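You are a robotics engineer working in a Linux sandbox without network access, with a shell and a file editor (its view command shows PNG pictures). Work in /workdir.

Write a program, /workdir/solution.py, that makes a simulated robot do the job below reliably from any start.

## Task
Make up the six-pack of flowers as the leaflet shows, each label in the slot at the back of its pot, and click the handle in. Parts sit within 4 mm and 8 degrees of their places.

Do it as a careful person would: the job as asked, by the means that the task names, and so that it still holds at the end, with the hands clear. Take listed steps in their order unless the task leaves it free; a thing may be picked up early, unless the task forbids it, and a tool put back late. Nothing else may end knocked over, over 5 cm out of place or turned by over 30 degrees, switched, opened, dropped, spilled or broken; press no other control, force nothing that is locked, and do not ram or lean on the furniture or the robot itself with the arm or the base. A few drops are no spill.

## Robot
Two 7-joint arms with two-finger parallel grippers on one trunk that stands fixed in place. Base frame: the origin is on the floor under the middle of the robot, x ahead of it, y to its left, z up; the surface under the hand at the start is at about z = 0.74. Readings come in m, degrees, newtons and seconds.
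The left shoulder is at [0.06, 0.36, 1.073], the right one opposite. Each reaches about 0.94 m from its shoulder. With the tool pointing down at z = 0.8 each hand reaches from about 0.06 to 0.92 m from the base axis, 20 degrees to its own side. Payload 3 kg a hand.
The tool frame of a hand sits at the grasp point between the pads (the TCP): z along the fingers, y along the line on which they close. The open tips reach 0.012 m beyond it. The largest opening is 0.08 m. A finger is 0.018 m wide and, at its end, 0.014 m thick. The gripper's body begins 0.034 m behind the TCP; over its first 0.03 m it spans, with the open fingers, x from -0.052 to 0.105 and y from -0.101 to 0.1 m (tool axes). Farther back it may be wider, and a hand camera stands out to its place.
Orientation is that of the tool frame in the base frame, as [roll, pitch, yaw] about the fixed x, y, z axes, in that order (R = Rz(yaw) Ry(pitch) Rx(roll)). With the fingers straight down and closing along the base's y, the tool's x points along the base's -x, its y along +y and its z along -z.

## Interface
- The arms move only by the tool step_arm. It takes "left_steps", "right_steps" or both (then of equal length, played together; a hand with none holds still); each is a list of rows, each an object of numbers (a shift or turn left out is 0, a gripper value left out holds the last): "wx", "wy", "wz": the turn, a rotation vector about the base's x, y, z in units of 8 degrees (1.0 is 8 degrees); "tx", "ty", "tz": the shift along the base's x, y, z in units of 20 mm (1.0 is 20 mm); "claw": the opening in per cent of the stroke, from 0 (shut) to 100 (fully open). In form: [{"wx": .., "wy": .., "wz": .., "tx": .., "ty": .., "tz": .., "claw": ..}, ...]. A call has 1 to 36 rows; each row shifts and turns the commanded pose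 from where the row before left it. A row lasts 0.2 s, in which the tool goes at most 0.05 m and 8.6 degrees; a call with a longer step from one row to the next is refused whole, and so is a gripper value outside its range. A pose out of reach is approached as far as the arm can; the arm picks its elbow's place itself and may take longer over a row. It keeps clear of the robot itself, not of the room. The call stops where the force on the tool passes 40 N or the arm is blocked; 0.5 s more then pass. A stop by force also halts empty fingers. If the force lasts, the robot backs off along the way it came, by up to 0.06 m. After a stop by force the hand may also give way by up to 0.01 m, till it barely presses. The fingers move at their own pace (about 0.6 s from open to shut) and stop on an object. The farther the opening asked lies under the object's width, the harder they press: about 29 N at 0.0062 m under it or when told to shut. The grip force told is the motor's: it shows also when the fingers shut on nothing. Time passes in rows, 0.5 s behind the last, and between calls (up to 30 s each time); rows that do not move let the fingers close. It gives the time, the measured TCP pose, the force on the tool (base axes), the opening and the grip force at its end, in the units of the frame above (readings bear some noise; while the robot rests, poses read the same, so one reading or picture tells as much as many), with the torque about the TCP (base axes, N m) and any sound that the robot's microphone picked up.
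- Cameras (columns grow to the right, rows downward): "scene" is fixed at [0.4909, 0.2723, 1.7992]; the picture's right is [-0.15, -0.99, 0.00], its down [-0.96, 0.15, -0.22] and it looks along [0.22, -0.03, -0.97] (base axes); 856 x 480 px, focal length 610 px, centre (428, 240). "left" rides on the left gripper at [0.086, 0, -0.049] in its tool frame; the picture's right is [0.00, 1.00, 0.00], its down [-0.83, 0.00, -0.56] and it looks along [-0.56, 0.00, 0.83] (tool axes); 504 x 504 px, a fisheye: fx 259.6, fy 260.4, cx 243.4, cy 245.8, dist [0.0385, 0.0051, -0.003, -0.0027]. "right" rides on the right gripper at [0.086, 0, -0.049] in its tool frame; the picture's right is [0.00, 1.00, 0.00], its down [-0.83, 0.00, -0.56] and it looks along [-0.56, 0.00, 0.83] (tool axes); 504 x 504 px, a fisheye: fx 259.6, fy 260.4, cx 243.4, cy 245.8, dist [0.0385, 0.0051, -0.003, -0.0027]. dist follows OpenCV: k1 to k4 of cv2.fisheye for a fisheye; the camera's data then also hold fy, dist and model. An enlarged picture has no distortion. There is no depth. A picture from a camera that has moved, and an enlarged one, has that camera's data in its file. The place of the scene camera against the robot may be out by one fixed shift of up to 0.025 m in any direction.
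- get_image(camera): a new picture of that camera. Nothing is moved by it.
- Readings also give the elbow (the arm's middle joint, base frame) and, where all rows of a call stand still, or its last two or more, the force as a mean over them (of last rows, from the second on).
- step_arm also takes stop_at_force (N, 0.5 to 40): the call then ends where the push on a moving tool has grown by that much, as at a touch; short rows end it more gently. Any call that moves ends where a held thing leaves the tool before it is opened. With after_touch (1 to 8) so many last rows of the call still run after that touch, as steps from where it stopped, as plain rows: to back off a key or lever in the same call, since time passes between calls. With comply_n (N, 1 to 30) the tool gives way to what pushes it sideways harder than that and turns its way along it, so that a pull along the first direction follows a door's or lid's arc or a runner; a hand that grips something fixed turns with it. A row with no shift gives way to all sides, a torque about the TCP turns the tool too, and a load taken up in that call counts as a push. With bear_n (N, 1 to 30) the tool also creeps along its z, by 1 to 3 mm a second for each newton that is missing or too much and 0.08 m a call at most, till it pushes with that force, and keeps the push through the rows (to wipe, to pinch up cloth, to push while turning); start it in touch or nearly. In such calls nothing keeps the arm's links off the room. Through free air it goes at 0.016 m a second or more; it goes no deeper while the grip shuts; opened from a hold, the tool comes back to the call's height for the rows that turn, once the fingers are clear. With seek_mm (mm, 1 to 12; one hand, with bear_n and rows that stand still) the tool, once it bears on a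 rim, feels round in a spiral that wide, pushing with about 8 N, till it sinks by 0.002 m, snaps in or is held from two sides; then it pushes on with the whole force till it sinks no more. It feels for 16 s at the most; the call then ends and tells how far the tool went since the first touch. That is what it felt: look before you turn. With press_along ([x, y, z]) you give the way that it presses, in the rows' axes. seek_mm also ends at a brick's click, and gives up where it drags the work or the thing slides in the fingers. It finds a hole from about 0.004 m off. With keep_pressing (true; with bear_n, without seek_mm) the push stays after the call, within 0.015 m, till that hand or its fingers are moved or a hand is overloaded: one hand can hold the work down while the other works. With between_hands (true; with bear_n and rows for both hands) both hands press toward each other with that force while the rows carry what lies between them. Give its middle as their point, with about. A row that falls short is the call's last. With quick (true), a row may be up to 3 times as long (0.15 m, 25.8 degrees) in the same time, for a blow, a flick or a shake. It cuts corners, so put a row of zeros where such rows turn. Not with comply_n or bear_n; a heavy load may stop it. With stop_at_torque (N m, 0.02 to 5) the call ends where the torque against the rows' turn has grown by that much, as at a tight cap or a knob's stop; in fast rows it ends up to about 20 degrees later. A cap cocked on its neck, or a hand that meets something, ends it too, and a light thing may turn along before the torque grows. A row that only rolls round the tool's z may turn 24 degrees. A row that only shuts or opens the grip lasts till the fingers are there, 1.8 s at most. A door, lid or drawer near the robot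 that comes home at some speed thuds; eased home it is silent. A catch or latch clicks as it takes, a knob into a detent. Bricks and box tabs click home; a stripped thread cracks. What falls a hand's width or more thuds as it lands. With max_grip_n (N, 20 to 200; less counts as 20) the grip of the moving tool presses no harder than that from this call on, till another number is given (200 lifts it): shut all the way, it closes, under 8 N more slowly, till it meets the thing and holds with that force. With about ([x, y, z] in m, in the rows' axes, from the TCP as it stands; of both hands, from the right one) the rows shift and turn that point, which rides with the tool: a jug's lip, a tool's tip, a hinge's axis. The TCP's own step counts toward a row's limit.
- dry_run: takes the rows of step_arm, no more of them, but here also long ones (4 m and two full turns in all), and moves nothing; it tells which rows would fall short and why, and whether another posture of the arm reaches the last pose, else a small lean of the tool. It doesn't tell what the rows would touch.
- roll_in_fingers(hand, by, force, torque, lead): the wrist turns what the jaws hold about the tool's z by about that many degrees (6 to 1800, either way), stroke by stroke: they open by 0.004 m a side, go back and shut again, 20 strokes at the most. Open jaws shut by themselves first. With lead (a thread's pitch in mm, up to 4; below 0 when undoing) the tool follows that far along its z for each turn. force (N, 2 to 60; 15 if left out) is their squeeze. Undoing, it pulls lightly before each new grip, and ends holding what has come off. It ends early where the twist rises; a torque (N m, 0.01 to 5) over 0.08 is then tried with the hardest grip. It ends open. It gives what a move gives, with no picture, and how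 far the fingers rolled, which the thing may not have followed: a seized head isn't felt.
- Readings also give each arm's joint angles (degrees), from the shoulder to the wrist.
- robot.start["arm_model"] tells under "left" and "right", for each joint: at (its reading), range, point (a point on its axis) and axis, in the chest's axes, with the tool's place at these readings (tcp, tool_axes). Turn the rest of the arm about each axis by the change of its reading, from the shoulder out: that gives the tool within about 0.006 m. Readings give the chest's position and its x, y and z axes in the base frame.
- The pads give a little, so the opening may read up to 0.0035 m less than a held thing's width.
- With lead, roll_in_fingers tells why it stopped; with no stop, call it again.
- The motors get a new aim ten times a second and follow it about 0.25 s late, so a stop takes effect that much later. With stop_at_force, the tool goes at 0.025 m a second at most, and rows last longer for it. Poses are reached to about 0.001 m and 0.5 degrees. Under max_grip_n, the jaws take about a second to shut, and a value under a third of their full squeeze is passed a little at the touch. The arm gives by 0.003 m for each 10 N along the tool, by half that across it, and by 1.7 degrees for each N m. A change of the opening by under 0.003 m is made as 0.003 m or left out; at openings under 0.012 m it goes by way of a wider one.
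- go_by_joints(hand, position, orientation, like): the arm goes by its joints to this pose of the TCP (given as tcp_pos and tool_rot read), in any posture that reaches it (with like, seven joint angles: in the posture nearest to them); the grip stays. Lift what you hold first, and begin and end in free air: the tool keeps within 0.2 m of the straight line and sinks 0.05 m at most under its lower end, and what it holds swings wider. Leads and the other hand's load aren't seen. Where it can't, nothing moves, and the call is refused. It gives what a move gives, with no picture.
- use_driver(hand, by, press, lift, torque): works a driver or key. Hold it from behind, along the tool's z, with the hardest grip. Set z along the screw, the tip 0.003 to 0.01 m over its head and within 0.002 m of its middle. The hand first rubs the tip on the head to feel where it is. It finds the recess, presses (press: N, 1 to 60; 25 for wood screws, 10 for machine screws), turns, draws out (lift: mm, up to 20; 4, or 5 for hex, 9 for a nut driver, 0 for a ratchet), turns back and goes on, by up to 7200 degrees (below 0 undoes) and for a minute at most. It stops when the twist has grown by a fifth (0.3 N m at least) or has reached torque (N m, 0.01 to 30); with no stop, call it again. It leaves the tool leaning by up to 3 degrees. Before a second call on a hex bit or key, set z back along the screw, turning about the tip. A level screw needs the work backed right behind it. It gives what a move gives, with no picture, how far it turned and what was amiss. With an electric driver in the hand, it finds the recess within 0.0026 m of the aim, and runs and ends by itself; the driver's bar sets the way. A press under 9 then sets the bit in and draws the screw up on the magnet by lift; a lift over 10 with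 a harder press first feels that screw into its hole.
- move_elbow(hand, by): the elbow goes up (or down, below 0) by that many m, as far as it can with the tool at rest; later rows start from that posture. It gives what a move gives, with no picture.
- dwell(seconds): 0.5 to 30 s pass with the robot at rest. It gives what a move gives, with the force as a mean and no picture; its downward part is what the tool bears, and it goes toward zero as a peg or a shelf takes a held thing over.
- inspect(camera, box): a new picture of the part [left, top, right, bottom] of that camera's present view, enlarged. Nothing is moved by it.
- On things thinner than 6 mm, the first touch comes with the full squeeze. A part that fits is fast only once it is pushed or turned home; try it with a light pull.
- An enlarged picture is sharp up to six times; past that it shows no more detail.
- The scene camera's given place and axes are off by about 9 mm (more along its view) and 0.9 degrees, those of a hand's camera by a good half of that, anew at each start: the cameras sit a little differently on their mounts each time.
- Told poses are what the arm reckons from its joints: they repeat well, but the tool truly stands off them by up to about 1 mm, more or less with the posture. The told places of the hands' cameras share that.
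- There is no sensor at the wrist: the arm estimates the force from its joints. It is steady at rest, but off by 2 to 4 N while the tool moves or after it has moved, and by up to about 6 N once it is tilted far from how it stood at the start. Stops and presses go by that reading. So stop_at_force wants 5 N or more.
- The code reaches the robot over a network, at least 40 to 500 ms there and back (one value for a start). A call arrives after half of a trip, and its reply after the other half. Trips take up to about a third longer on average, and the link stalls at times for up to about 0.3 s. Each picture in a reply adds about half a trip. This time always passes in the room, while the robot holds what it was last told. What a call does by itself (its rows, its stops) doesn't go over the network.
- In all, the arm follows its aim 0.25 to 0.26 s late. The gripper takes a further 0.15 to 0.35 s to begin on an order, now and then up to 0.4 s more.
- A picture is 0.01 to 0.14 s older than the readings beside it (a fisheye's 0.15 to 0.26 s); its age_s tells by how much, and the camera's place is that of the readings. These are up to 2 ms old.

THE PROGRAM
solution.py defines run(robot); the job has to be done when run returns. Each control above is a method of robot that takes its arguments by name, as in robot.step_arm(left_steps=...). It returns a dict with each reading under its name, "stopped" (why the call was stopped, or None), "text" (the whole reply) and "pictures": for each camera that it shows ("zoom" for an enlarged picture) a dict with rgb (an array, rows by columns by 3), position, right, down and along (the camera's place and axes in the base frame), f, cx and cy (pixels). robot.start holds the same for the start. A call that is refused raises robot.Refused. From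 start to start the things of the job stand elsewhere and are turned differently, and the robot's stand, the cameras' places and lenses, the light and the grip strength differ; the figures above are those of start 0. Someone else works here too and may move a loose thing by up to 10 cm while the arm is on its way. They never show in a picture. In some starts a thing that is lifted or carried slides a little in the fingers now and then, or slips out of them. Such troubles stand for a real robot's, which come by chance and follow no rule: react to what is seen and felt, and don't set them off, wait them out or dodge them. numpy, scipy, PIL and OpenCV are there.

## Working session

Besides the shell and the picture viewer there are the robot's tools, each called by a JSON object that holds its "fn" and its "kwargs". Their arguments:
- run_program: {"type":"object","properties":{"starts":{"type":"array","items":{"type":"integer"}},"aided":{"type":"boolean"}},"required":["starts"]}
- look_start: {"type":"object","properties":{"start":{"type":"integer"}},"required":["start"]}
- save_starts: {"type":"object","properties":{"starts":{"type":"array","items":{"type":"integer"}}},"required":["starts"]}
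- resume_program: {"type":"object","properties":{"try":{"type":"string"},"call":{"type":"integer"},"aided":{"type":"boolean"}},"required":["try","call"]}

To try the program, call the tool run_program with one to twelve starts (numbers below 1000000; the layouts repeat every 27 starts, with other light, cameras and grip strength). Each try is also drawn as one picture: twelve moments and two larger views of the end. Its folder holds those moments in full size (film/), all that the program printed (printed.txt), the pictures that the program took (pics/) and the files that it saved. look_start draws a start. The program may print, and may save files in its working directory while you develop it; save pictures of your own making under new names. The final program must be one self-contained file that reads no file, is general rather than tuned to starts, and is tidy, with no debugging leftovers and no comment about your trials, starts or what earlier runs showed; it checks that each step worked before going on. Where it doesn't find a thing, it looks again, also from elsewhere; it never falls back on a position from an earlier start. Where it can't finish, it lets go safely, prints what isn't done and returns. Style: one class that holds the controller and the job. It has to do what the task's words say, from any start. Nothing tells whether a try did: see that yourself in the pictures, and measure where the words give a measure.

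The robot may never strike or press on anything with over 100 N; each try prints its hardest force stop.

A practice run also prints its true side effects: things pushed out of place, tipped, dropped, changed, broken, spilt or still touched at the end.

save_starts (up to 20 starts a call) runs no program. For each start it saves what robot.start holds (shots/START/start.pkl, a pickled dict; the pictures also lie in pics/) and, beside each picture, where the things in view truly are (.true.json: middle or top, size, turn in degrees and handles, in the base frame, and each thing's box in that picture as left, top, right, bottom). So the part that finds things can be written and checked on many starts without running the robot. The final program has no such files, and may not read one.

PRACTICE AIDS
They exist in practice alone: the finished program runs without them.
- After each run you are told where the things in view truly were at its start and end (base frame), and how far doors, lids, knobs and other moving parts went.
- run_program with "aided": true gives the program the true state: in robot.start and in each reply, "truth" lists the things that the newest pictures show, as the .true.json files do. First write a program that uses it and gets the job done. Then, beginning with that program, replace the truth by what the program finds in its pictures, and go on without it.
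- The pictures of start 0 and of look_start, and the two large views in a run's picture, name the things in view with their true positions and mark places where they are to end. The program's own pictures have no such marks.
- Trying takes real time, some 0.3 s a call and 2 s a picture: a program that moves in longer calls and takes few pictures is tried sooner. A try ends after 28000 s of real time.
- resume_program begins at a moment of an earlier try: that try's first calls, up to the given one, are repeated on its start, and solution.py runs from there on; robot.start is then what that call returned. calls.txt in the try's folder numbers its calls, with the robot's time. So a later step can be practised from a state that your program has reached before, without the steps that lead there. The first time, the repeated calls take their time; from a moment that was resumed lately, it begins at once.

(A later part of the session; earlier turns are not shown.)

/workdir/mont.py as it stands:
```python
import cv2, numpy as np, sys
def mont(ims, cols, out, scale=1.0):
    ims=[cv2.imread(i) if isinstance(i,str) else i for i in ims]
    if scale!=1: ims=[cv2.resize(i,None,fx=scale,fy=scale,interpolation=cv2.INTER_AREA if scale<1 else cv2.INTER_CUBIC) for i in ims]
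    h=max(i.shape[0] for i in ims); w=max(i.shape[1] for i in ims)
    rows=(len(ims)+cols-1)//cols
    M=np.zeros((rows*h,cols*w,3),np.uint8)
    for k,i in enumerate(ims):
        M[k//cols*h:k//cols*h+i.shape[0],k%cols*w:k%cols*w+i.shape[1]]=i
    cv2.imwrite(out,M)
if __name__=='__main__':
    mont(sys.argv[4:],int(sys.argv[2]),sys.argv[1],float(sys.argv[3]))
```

View /workdir/v/a.png

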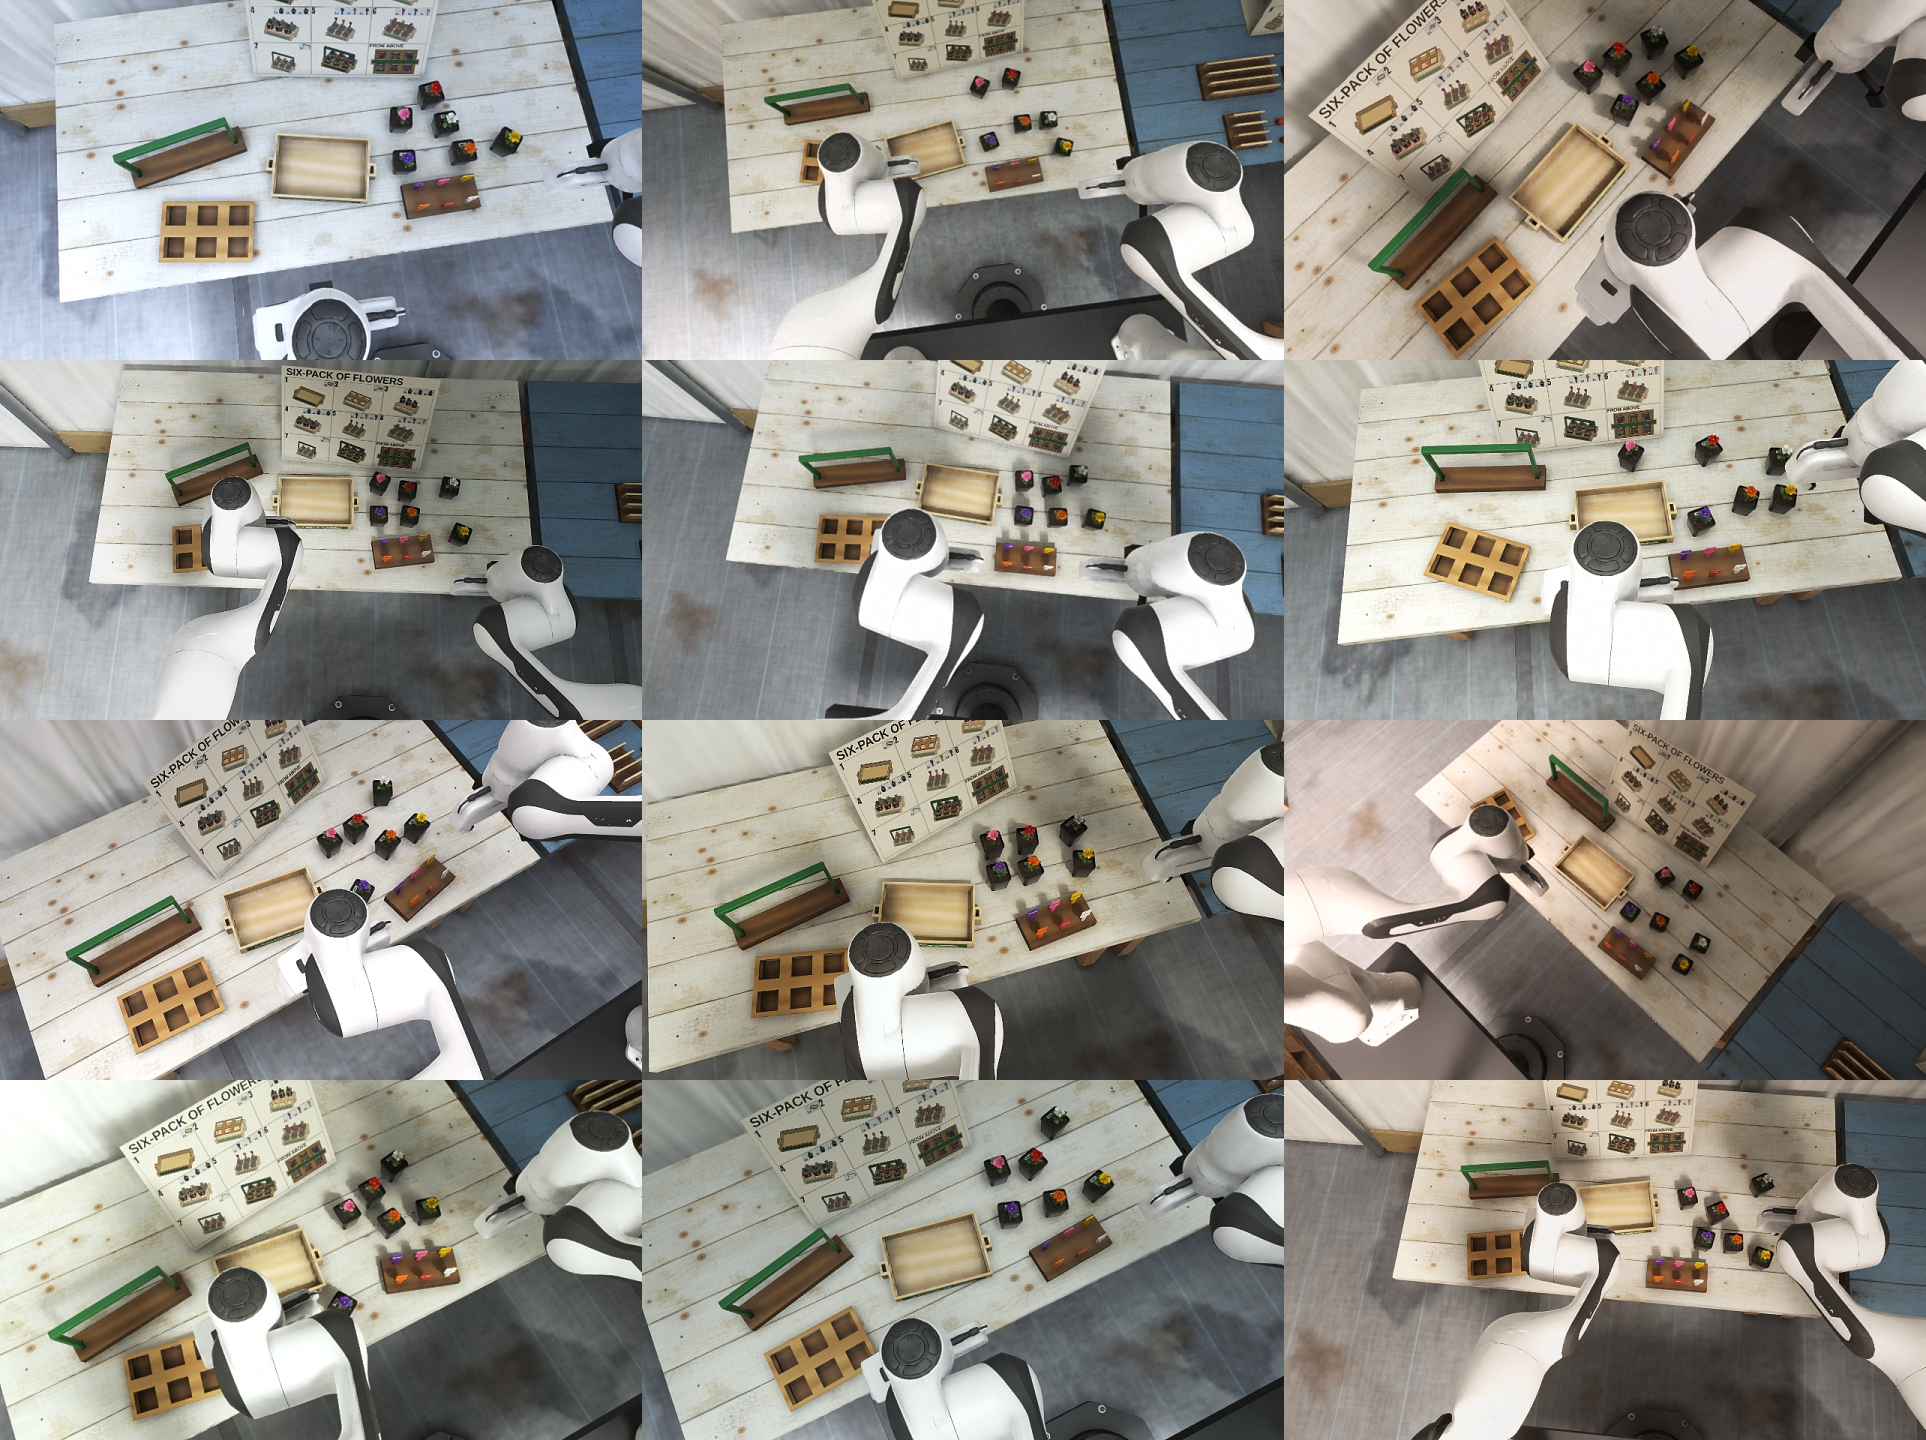

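View /workdir/v/b.png

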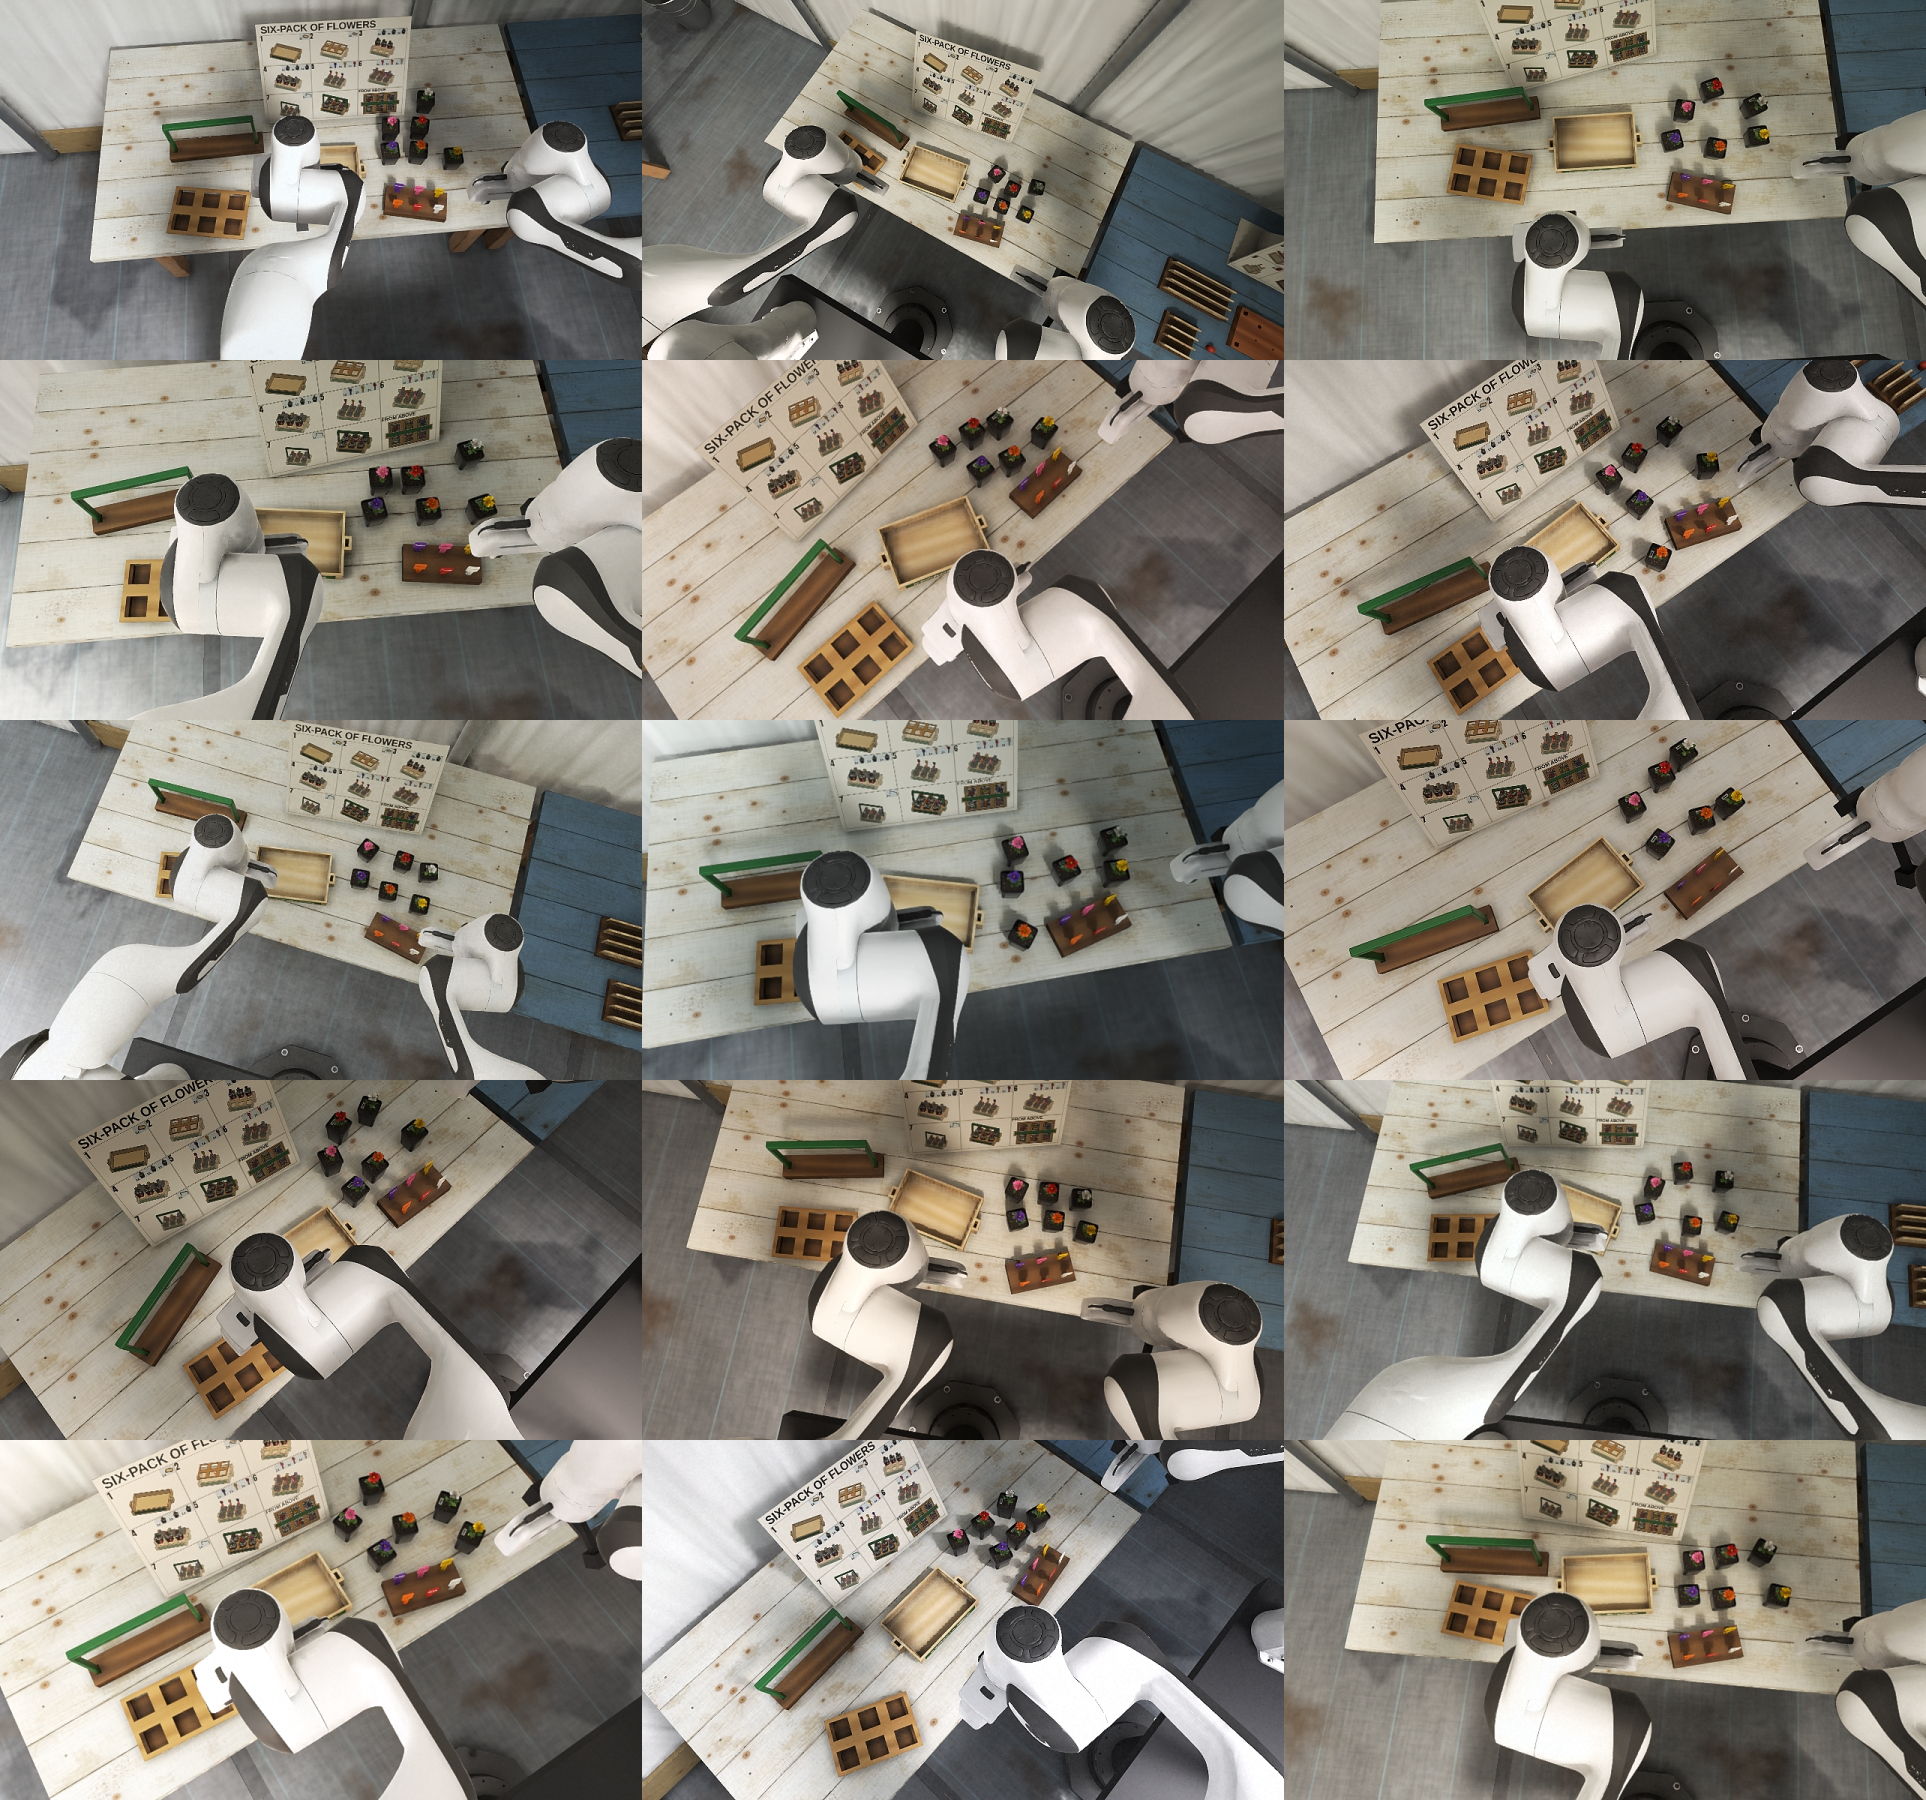

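```bash
cd /workdir; cat > solution.py <<'E'
import numpy as np, cv2, pickle
def run(robot):
    def z(cam, box, name):
        r = robot.inspect(camera=cam, box=box)
        p = r['pictures']['zoom']
        print(name, {k:(v if k!='rgb' else v.shape) for k,v in p.items()}, r['text'][:300])
        cv2.imwrite(name+'.png', p['rgb'][...,::-1])
    z('scene',[370,5,590,150],'leaf')
    z('scene',[370,20,490,100],'leaf1')
    z('scene',[470,20,590,100],'leaf2')
    z('scene',[370,70,490,150],'leaf3')
    z('scene',[470,70,590,150],'leaf4')
    z('scene',[480,140,640,290],'pots')
    z('scene',[350,140,490,240],'car')
    z('scene',[210,100,360,210],'handle')
E
python3 - <<'E'
import json,pickle,numpy as np
for s in range(27):
    T={}
    for c in ['scene','left','right']:
        for t in json.load(open(f'shots/{s}/pics/000_{c}.true.json'))['things']: T.setdefault(t['name'],t)
    d=pickle.load(open(f'shots/{s}/start.pkl','rb'))
    f=lambda n: (T[n]['centre'][:2],int(T[n]['yaw'])) if n in T else None
    print(s,*[f(c+' flower') for c in 'pink red white purple orange yellow'.split()],f('red label'))
    for k in T:
        if k in('short slat','deck rest'): print(T[k])
for s in range(27):
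    d=pickle.load(open(f'shots/{s}/start.pkl','rb'))
    print(s,d['left_tcp_pos'],d['left_tool_rot'],d['right_tcp_pos'],d['right_tool_rot'],d['chest position'],d['pictures']['scene']['position'],d['pictures']['scene']['f'],d['pictures']['left']['f'])
E
```

```text
0 ([0.837, 0.029], -100) ([0.888, -0.053], -82) ([0.811, -0.073], -88) ([0.734, 0.041], -96) ([0.738, -0.099], -90) ([0.748, -0.205], -131) ([0.623, -0.035], -89)
1 ([0.886, 0.022], -121) ([0.901, -0.079], -114) ([0.752, -0.173], -95) ([0.707, 0.017], -76) ([0.751, -0.092], -90) ([0.661, -0.204], -113) ([0.576, -0.051], -86)
2 ([0.879, -0.002], -94) ([0.859, -0.079], -92) ([0.826, -0.167], -114) ([0.764, 0.005], -73) ([0.757, -0.073], -96) ([0.735, -0.18], -106) ([0.611, -0.034], -86)
3 ([0.846, 0.021], -114) ([0.824, -0.059], -98) ([0.839, -0.184], -102) ([0.745, 0.025], -89) ([0.747, -0.065], -100) ([0.696, -0.209], -114) ([0.623, -0.052], -81)
4 ([0.843, 0.014], -83) ([0.834, -0.065], -76) ([0.873, -0.139], -89) ([0.737, 0.008], -92) ([0.742, -0.087], -86) ([0.746, -0.191], -102) ([0.594, -0.011], -90)
5 ([0.906, 0.148], -126) ([0.898, -0.043], -66) ([0.849, -0.208], -100) ([0.713, 0.012], -76) ([0.753, -0.103], -116) ([0.747, -0.192], -112) ([0.582, 0.008], -89)
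6 ([0.831, 0.034], -83) ([0.834, -0.045], -79) ([0.896, -0.166], -120) ([0.67, 0.04], -58) ([0.754, -0.09], -69) ([0.758, -0.182], -72) ([0.594, -0.108], -78)
7 ([0.844, 0.004], -90) ([0.833, -0.083], -101) ([0.828, -0.203], -66) ([0.758, 0.015], -91) ([0.751, -0.063], -83) ([0.735, -0.193], -107) ([0.592, -0.089], -84)
8 ([0.88, 0.012], -103) ([0.907, -0.08], -81) ([0.793, -0.204], -75) ([0.721, 0.015], -85) ([0.758, -0.071], -74) ([0.708, -0.206], -79) ([0.601, -0.062], -85)
{'name': 'short slat', 'centre': [0.597, -0.8, 0.763], 'size': [0.097, 0.006, 0.036], 'yaw': -90.0, 'tilt': 0, 'foot_top_z': [0.745, 0.781]}
9 ([0.824, -0.001], -86) ([0.847, -0.079], -87) ([0.885, -0.162], -78) ([0.631, 0.113], -58) ([0.757, -0.08], -83) ([0.745, -0.173], -106) ([0.605, -0.082], -108)
10 ([0.857, -0.003], -97) ([0.835, -0.083], -74) ([0.906, -0.179], -74) ([0.748, 0.021], -109) ([0.729, -0.083], -107) ([0.721, -0.19], -75) ([0.6, -0.074], -86)
11 ([0.84, 0.017], -72) ([0.802, -0.072], -60) ([0.9, -0.196], -61) ([0.717, -0.038], -103) ([0.714, -0.119], -88) ([0.678, -0.199], -109) ([0.588, 0.03], -90)
12 ([0.843, -0.002], -99) ([0.838, -0.087], -107) ([0.928, -0.121], -101) ([0.763, 0.011], -91) ([0.759, -0.07], -103) ([0.732, -0.165], -93) ([0.588, -0.037], -103)
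13 ([0.841, -0.002], -103) ([0.819, -0.078], -88) ([0.867, -0.153], -77) ([0.743, 0.008], -81) ([0.745, -0.071], -84) ([0.758, -0.158], -89) ([0.607, -0.047], -78)
{'name': 'deck rest', 'centre': [0.639, 0.502, 0.748], 'size': [0.2, 0.12, 0.016], 'yaw': -98.0, 'tilt': 0, 'foot_top_z': [0.74, 0.756], 'box': [264, 178, 322, 234]}
14 ([0.842, -0.001], -104) ([0.896, -0.08], -73) ([0.845, -0.191], -67) ([0.76, 0.038], -79) ([0.733, -0.076], -104) ([0.76, -0.19], -85) ([0.596, -0.027], -106)
15 ([0.837, 0.014], -91) ([0.833, -0.059], -91) ([0.888, -0.2], -79) ([0.762, 0.038], -82) ([0.753, -0.082], -88) ([0.748, -0.202], -76) ([0.61, -0.097], -98)
16 ([0.877, 0.039], -94) ([0.866, -0.045], -93) ([0.842, -0.114], -89) ([0.776, 0.009], -94) ([0.747, -0.064], -101) ([0.752, -0.176], -79) ([0.631, -0.097], -88)
17 ([0.855, 0.018], -91) ([0.87, -0.069], -66) ([0.882, -0.187], -80) ([0.758, -0.004], -76) ([0.624, 0.039], -58) ([0.749, -0.206], -121) ([0.611, -0.104], -106)
18 ([0.86, 0.023], -110) ([0.857, -0.085], -93) ([0.846, -0.163], -77) ([0.769, 0.021], -84) ([0.756, -0.066], -85) ([0.745, -0.162], -88) ([0.616, -0.124], -101)
19 ([0.825, 0.009], -82) ([0.758, -0.094], -75) ([0.813, -0.218], -82) ([0.746, 0.032], -100) ([0.626, 0.034], -128) ([0.734, -0.202], -93) ([0.606, -0.127], -76)
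20 ([0.852, 0.017], -95) ([0.881, -0.081], -98) ([0.902, -0.156], -87) ([0.744, 0.012], -69) ([0.744, -0.101], -107) ([0.744, -0.179], -81) ([0.595, -0.036], -82)
21 ([0.852, -0.001], -110) ([0.905, -0.081], -78) ([0.89, -0.173], -64) ([0.75, 0.013], -90) ([0.765, -0.068], -91) ([0.762, -0.204], -92) ([0.627, -0.094], -96)
22 ([0.83, 0.007], -105) ([0.835, -0.077], -87) ([0.833, -0.164], -83) ([0.749, -0.007], -68) ([0.762, -0.101], -88) ([0.746, -0.188], -97) ([0.604, -0.1], -68)
23 ([0.839, 0.003], -104) ([0.894, -0.075], -78) ([0.881, -0.192], -89) ([0.758, 0.023], -73) ([0.737, -0.111], -93) ([0.758, -0.21], -105) ([0.606, -0.095], -99)
24 ([0.832, 0.032], -75) ([0.881, -0.066], -107) ([0.75, -0.189], -55) ([0.728, 0.01], -87) ([0.757, -0.074], -110) ([0.659, -0.186], -60) ([0.595, -0.03], -104)
25 ([0.859, 0.008], -114) ([0.844, -0.077], -99) ([0.837, -0.172], -64) ([0.746, -0.039], -112) ([0.75, -0.116], -94) ([0.744, -0.197], -105) ([0.604, -0.078], -83)
26 ([0.824, 0.007], -80) ([0.847, -0.073], -74) ([0.866, -0.164], -116) ([0.736, 0.015], -82) ([0.736, -0.07], -77) ([0.755, -0.203], -99) ([0.595, -0.045], -76)
0 [0.4444, 0.2693, 1.0769] [-180.0, 0.0, 179.9] [0.6017, -0.2239, 1.0118] [-180.0, 0.0, 179.9] [-0.0001, -0.0, 1.073] [0.4909 0.2723 1.7992] 610.0 259.6
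1 [0.6199, 0.3117, 0.9873] [-180.0, -0.1, -180.0] [0.5118, -0.2117, 1.0852] [-180.0, 0.0, 179.9] [0.0, 0.0001, 1.0729] [0.5125 0.1318 1.8307] 452.9 259.6
2 [0.5206, 0.2774, 1.0695] [180.0, 0.0, 180.0] [0.4957, -0.1765, 1.0049] [-180.0, 0.0, 179.9] [0.0, -0.0, 1.0731] [0.4955 0.3621 1.7793] 659.4 259.6
3 [0.5984, 0.343, 1.0437] [-179.9, 0.1, 179.9] [0.4914, -0.2, 1.0207] [-180.0, 0.0, 179.9] [-0.0002, -0.0, 1.073] [0.2939 0.1721 2.1458] 659.4 259.6
4 [0.553, 0.2275, 1.0532] [-180.0, 0.0, 179.9] [0.5601, -0.1623, 1.0445] [180.0, -0.1, 180.0] [-0.0002, -0.0, 1.073] [0.4792 0.15   1.7842] 485.7 259.6
5 [0.4828, 0.2537, 1.0208] [-180.0, 0.0, 179.9] [0.6335, -0.1465, 1.0865] [180.0, 0.0, 179.9] [-0.0, 0.0, 1.0731] [0.3309 0.2659 1.7823] 617.6 259.6
6 [0.4892, 0.2285, 1.0096] [-180.0, 0.0, -180.0] [0.6149, -0.212, 0.9978] [-180.0, 0.0, 180.0] [0.0001, 0.0001, 1.073] [0.3291 0.3438 1.8235] 620.1 259.6
7 [0.4646, 0.2792, 1.0154] [-180.0, -0.1, 179.5] [0.543, -0.2455, 1.0706] [179.9, 0.0, 179.9] [-0.0, 0.0001, 1.0731] [0.3102 0.2386 1.7911] 637.2 259.6
8 [0.5507, 0.2581, 1.0477] [180.0, 0.0, -180.0] [0.3818, -0.6291, 0.9902] [-180.0, 0.0, 179.9] [0.0002, -0.0001, 1.0731] [ 0.4319 -0.1073  2.0198] 543.7 259.6
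9 [0.6065, 0.2863, 0.9968] [-180.0, 0.0, 180.0] [0.5939, -0.2228, 0.9974] [-180.0, 0.0, -180.0] [-0.0, 0.0001, 1.0729] [0.4344 0.2807 1.8211] 640.3 259.6
10 [0.5207, 0.3085, 0.9873] [-179.9, 0.0, -179.9] [0.5821, -0.2235, 0.9896] [180.0, 0.0, 180.0] [-0.0, -0.0, 1.073] [0.4728 0.2688 1.8153] 659.4 259.6
11 [0.5975, 0.3063, 1.0324] [-180.0, 0.0, 180.0] [0.6565, -0.1948, 1.0746] [180.0, -0.1, 180.0] [0.0001, 0.0002, 1.073] [0.2919 0.1655 2.1393] 659.4 259.6
12 [0.5556, 0.2756, 1.0354] [-180.0, 0.0, -180.0] [0.5108, -0.1815, 1.022] [-180.0, 0.0, 179.9] [-0.0002, 0.0, 1.0731] [0.1428 0.2665 2.0587] 659.4 259.6
13 [0.5844, 0.3287, 1.0237] [-180.0, 0.0, 179.9] [0.5647, -0.2306, 1.0868] [-180.0, 0.0, 179.9] [-0.0, -0.0001, 1.0731] [0.558  0.0203 1.7818] 371.5 259.6
14 [0.517, 0.2964, 1.0167] [-180.0, 0.0, 179.9] [0.6205, -0.2138, 1.066] [180.0, 0.0, 180.0] [0.0, -0.0001, 1.073] [0.5388 0.2172 1.8221] 527.1 259.6
15 [0.5781, 0.2913, 1.0343] [-180.0, 0.0, 180.0] [0.562, -0.1495, 1.0743] [-180.0, 0.0, 180.0] [0.0, 0.0001, 1.0732] [0.3475 0.1961 1.8032] 659.4 259.6
16 [0.4954, 0.2729, 0.9858] [180.0, 0.0, 180.0] [0.58, -0.1992, 1.0034] [179.9, 0.0, -180.0] [-0.0001, 0.0001, 1.0729] [0.4126 0.3822 1.7852] 622.1 259.6
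17 [0.6149, 0.3182, 1.0086] [-180.0, 0.0, 179.9] [0.623, -0.1999, 0.9811] [180.0, 0.0, 180.0] [-0.0, -0.0, 1.073] [0.434  0.3054 1.8023] 605.8 259.6
18 [0.6156, 0.3016, 1.0564] [180.0, 0.0, 179.9] [0.5961, -0.2375, 1.0268] [-180.0, 0.0, 180.0] [-0.0, -0.0, 1.073] [0.3456 0.0609 2.1685] 659.4 259.6
19 [0.5795, 0.306, 1.0598] [-179.9, 0.0, -180.0] [0.6291, -0.2932, 0.9937] [180.0, 0.0, 180.0] [0.0, 0.0002, 1.073] [0.3737 0.2309 1.8127] 659.4 259.6
20 [0.5904, 0.2803, 1.0096] [180.0, 0.0, 180.0] [0.5338, -0.1643, 1.0811] [-179.9, 0.1, 180.0] [0.0001, -0.0002, 1.0728] [0.5379 0.3038 1.8059] 628.5 259.6
21 [0.6052, 0.3436, 1.0163] [180.0, 0.0, -180.0] [0.6684, -0.1983, 1.0809] [-180.0, 0.0, 180.0] [0.0001, -0.0001, 1.0731] [0.461  0.3816 1.7646] 590.7 259.6
22 [0.5342, 0.1979, 1.0888] [-180.0, 0.0, 180.0] [0.5213, -0.2072, 1.0713] [180.0, 0.2, -179.8] [-0.0001, -0.0001, 1.0731] [0.481  0.0888 1.8268] 543.4 259.6
23 [0.587, 0.215, 1.0532] [-180.0, 0.0, 179.9] [0.5841, -0.2407, 1.0262] [180.0, 0.0, 179.9] [-0.0, 0.0001, 1.0729] [0.4317 0.094  1.8013] 504.0 259.6
24 [0.5749, 0.3592, 1.0286] [-180.0, 0.0, -180.0] [0.5412, -0.1381, 1.0499] [180.0, 0.0, -180.0] [-0.0001, 0.0001, 1.073] [0.4155 0.3638 1.7979] 659.4 259.6
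25 [0.4932, 0.2743, 1.0882] [180.0, 0.0, 179.9] [0.6017, -0.2842, 1.0121] [-180.0, 0.0, -180.0] [0.0001, -0.0001, 1.073] [0.4607 0.4303 1.7918] 560.7 259.6
26 [0.5252, 0.2494, 1.088] [-180.0, 0.0, 180.0] [0.5891, -0.2319, 0.9985] [180.0, 0.0, 180.0] [0.0002, 0.0, 1.073] [0.4365 0.1796 1.7856] 563.8 259.6
```

{"fn": "run_program", "kwargs": {"starts": [3]}}

```text
start 3: the program ran to its end; ended at 1 s after 8 calls; force stops 0; side effects: none; picture: runs/003_start3/film.png
truly, at the start (base frame, m): plant carrier middle [0.788, 0.207, 0.758], turned -89.0 degrees; pot deck middle [0.646, 0.51, 0.758], turned -83.0 degrees; red flower middle [0.824, -0.059, 0.768], turned -98.0 degrees; red label middle [0.623, -0.052, 0.78], turned -81.0 degrees; yellow flower middle [0.696, -0.209, 0.768], turned -114.0 degrees; yellow label middle [0.681, -0.099, 0.78], turned -81.0 degrees; purple flower middle [0.745, 0.025, 0.768], turned -89.0 degrees; purple label middle [0.665, 0.01, 0.78], turned -81.0 degrees; white flower middle [0.839, -0.184, 0.768], turned -102.0 degrees; white label middle [0.634, -0.106, 0.78], turned -81.0 degrees; orange flower middle [0.747, -0.065, 0.768], turned -100.0 degrees; orange label middle [0.617, 0.002, 0.78], turned -81.0 degrees; pink flower middle [0.846, 0.021, 0.768], turned -114.0 degrees; pink label middle [0.673, -0.045, 0.78], turned -81.0 degrees; carrier handle middle [0.855, 0.504, 0.819], turned -65.0 degrees; yellow flower leaves middle [0.693, -0.206, 0.822], turned to 0.0 degrees (shut 0.0, open 75.0)
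truly, at the end (base frame, m): plant carrier middle [0.788, 0.207, 0.758], turned -89.0 degrees; pot deck middle [0.646, 0.51, 0.758], turned -83.0 degrees; red flower middle [0.824, -0.059, 0.768], turned -98.0 degrees; red label middle [0.623, -0.052, 0.78], turned -81.0 degrees; yellow flower middle [0.696, -0.209, 0.768], turned -114.0 degrees; yellow label middle [0.681, -0.099, 0.78], turned -81.0 degrees; purple flower middle [0.745, 0.025, 0.768], turned -89.0 degrees; purple label middle [0.665, 0.01, 0.78], turned -81.0 degrees; white flower middle [0.839, -0.184, 0.768], turned -102.0 degrees; white label middle [0.634, -0.106, 0.78], turned -81.0 degrees; orange flower middle [0.747, -0.065, 0.768], turned -100.0 degrees; orange label middle [0.617, 0.002, 0.78], turned -81.0 degrees; pink flower middle [0.846, 0.021, 0.768], turned -114.0 degrees; pink label middle [0.673, -0.045, 0.78], turned -81.0 degrees; carrier handle middle [0.855, 0.504, 0.819], turned -65.0 degrees; yellow flower leaves middle [0.693, -0.206, 0.822], turned to 0.0 degrees (shut 0.0, open 75.0)
truly, parts that move: yellow flower leaves turns from 0 (shut) to 75 (open) degrees: 0 at the start, 0 to 0 on the way, 0 at the end
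leaf {'position': array([0.2939, 0.1721, 2.1458]), 'right': array([ 0.0347, -0.9994,  0.    ]), 'down': array([-0.9611, -0.0333, -0.2742]), 'along': array([ 0.2741,  0.0095, -0.9617]), 'f': 2182.8, 'cx': 255.9, 'cy': 777.9, 'age_s': 0.095, 'rgb': (480, 856, 3)} 3.31 times; it has an f, cx and cy of its own
leaf1 {'position': array([0.2939, 0.1721, 2.1458]), 'right': array([ 0.0347, -0.9994,  0.    ]), 'down': array([-0.9611, -0.0333, -0.2742]), 'along': array([ 0.2741,  0.0095, -0.9617]), 'f': 3956.4, 'cx': 416.0, 'cy': 1320.0, 'age_s': 0.105, 'rgb': (480, 856, 3)} 6.00 times; it has an f, cx and cy of its own
leaf2 {'position': array([0.2939, 0.1721, 2.1458]), 'right': array([ 0.0347, -0.9994,  0.    ]), 'down': array([-0.9611, -0.0333, -0.2742]), 'along': array([ 0.2741,  0.0095, -0.9617]), 'f': 3956.4, 'cx': -184.0, 'cy': 1320.0, 'age_s': 0.091, 'rgb': (480, 856, 3)} 6.00 times; it has an f, cx and cy of its own
leaf3 {'position': array([0.2939, 0.1721, 2.1458]), 'right': array([ 0.0347, -0.9994,  0.    ]), 'down': array([-0.9611, -0.0333, -0.2742]), 'along': array([ 0.2741,  0.0095, -0.9617]), 'f': 3956.4, 'cx': 416.0, 'cy': 1020.0, 'age_s': 0.091, 'rgb': (480, 856, 3)} 6.00 times; it has an f, cx and cy of its own
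leaf4 {'position': array([0.2939, 0.1721, 2.1458]), 'right': array([ 0.0347, -0.9994,  0.    ]), 'down': array([-0.9611, -0.0333, -0.2742]), 'along': array([ 0.2741,  0.0095, -0.9617]), 'f': 3956.4, 'cx': -184.0, 'cy': 1020.0, 'age_s': 0.078, 'rgb': (480, 856, 3)} 6.00 times; it has an f, cx and cy of its own
pots {'position': array([0.2939, 0.1721, 2.1458]), 'right': array([ 0.0347, -0.9994,  0.    ]), 'down': array([-0.9611, -0.0333, -0.2742]), 'along': array([ 0.2741,  0.0095, -0.9617]), 'f': 2110.1, 'cx': 5.6, 'cy': 320.0, 'age_s': 0.098, 'rgb': (480, 856, 3)} 3.20 times; it has an f, cx and cy of its own
car {'position': array([0.2939, 0.1721, 2.1458]), 'right': array([ 0.0347, -0.9994,  0.    ]), 'down': array([-0.9611, -0.0333, -0.2742]), 'along': array([ 0.2741,  0.0095, -0.9617]), 'f': 3165.1, 'cx': 466.4, 'cy': 480.0, 'age_s': 0.098, 'rgb': (480, 856, 3)} 4.80 times; it has an f, cx and cy of its own
handle {'position': array([0.2939, 0.1721, 2.1458]), 'right': array([ 0.0347, -0.9994,  0.    ]), 'down': array([-0.9611, -0.0333, -0.2742]), 'along': array([ 0.2741,  0.0095, -0.9617]), 'f': 2877.4, 'cx': 1052.0, 'cy': 610.9, 'age_s': 0.074, 'rgb': (480, 856, 3)} 4.36 times; it has an f, cx and cy of its own
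```

```bash
cd /workdir; ls -R runs/003_start3; cat runs/003_start3/calls.txt; R=runs/003_start3; python3 mont.py v/a.png 2 1 $R/leaf1.png $R/leaf2.png $R/leaf3.png $R/leaf4.png;  python3 mont.py v/b.png 2 1 $R/leaf.png $R/pots.png $R/car.png $R/handle.png
```

```text
runs/003_start3:
calls.txt
car.png
film
film.png
handle.png
leaf.png
leaf1.png
leaf2.png
leaf3.png
leaf4.png
pics
pots.png
printed.txt
solution.py

runs/003_start3/film:
00_0s.png
01_0s.png
02_0s.png
03_0s.png
04_0s.png
05_0s.png
06_1s.png
07_1s.png
08_1s.png
09_1s.png
10_1s.png
11_1s.png

runs/003_start3/pics:
000_left.json
000_left.png
000_right.json
000_right.png
000_scene.json
000_scene.png
001_zoom.json
001_zoom.png
002_zoom.json
002_zoom.png
003_zoom.json
003_zoom.png
004_zoom.json
004_zoom.png
005_zoom.json
005_zoom.png
006_zoom.json
006_zoom.png
007_zoom.json
007_zoom.png
008_zoom.json
008_zoom.png
1 0.1 s inspect
2 0.2 s inspect
3 0.3 s inspect
4 0.4 s inspect
5 0.5 s inspect
6 0.6 s inspect
7 0.7 s inspect
8 0.8 s inspect
```

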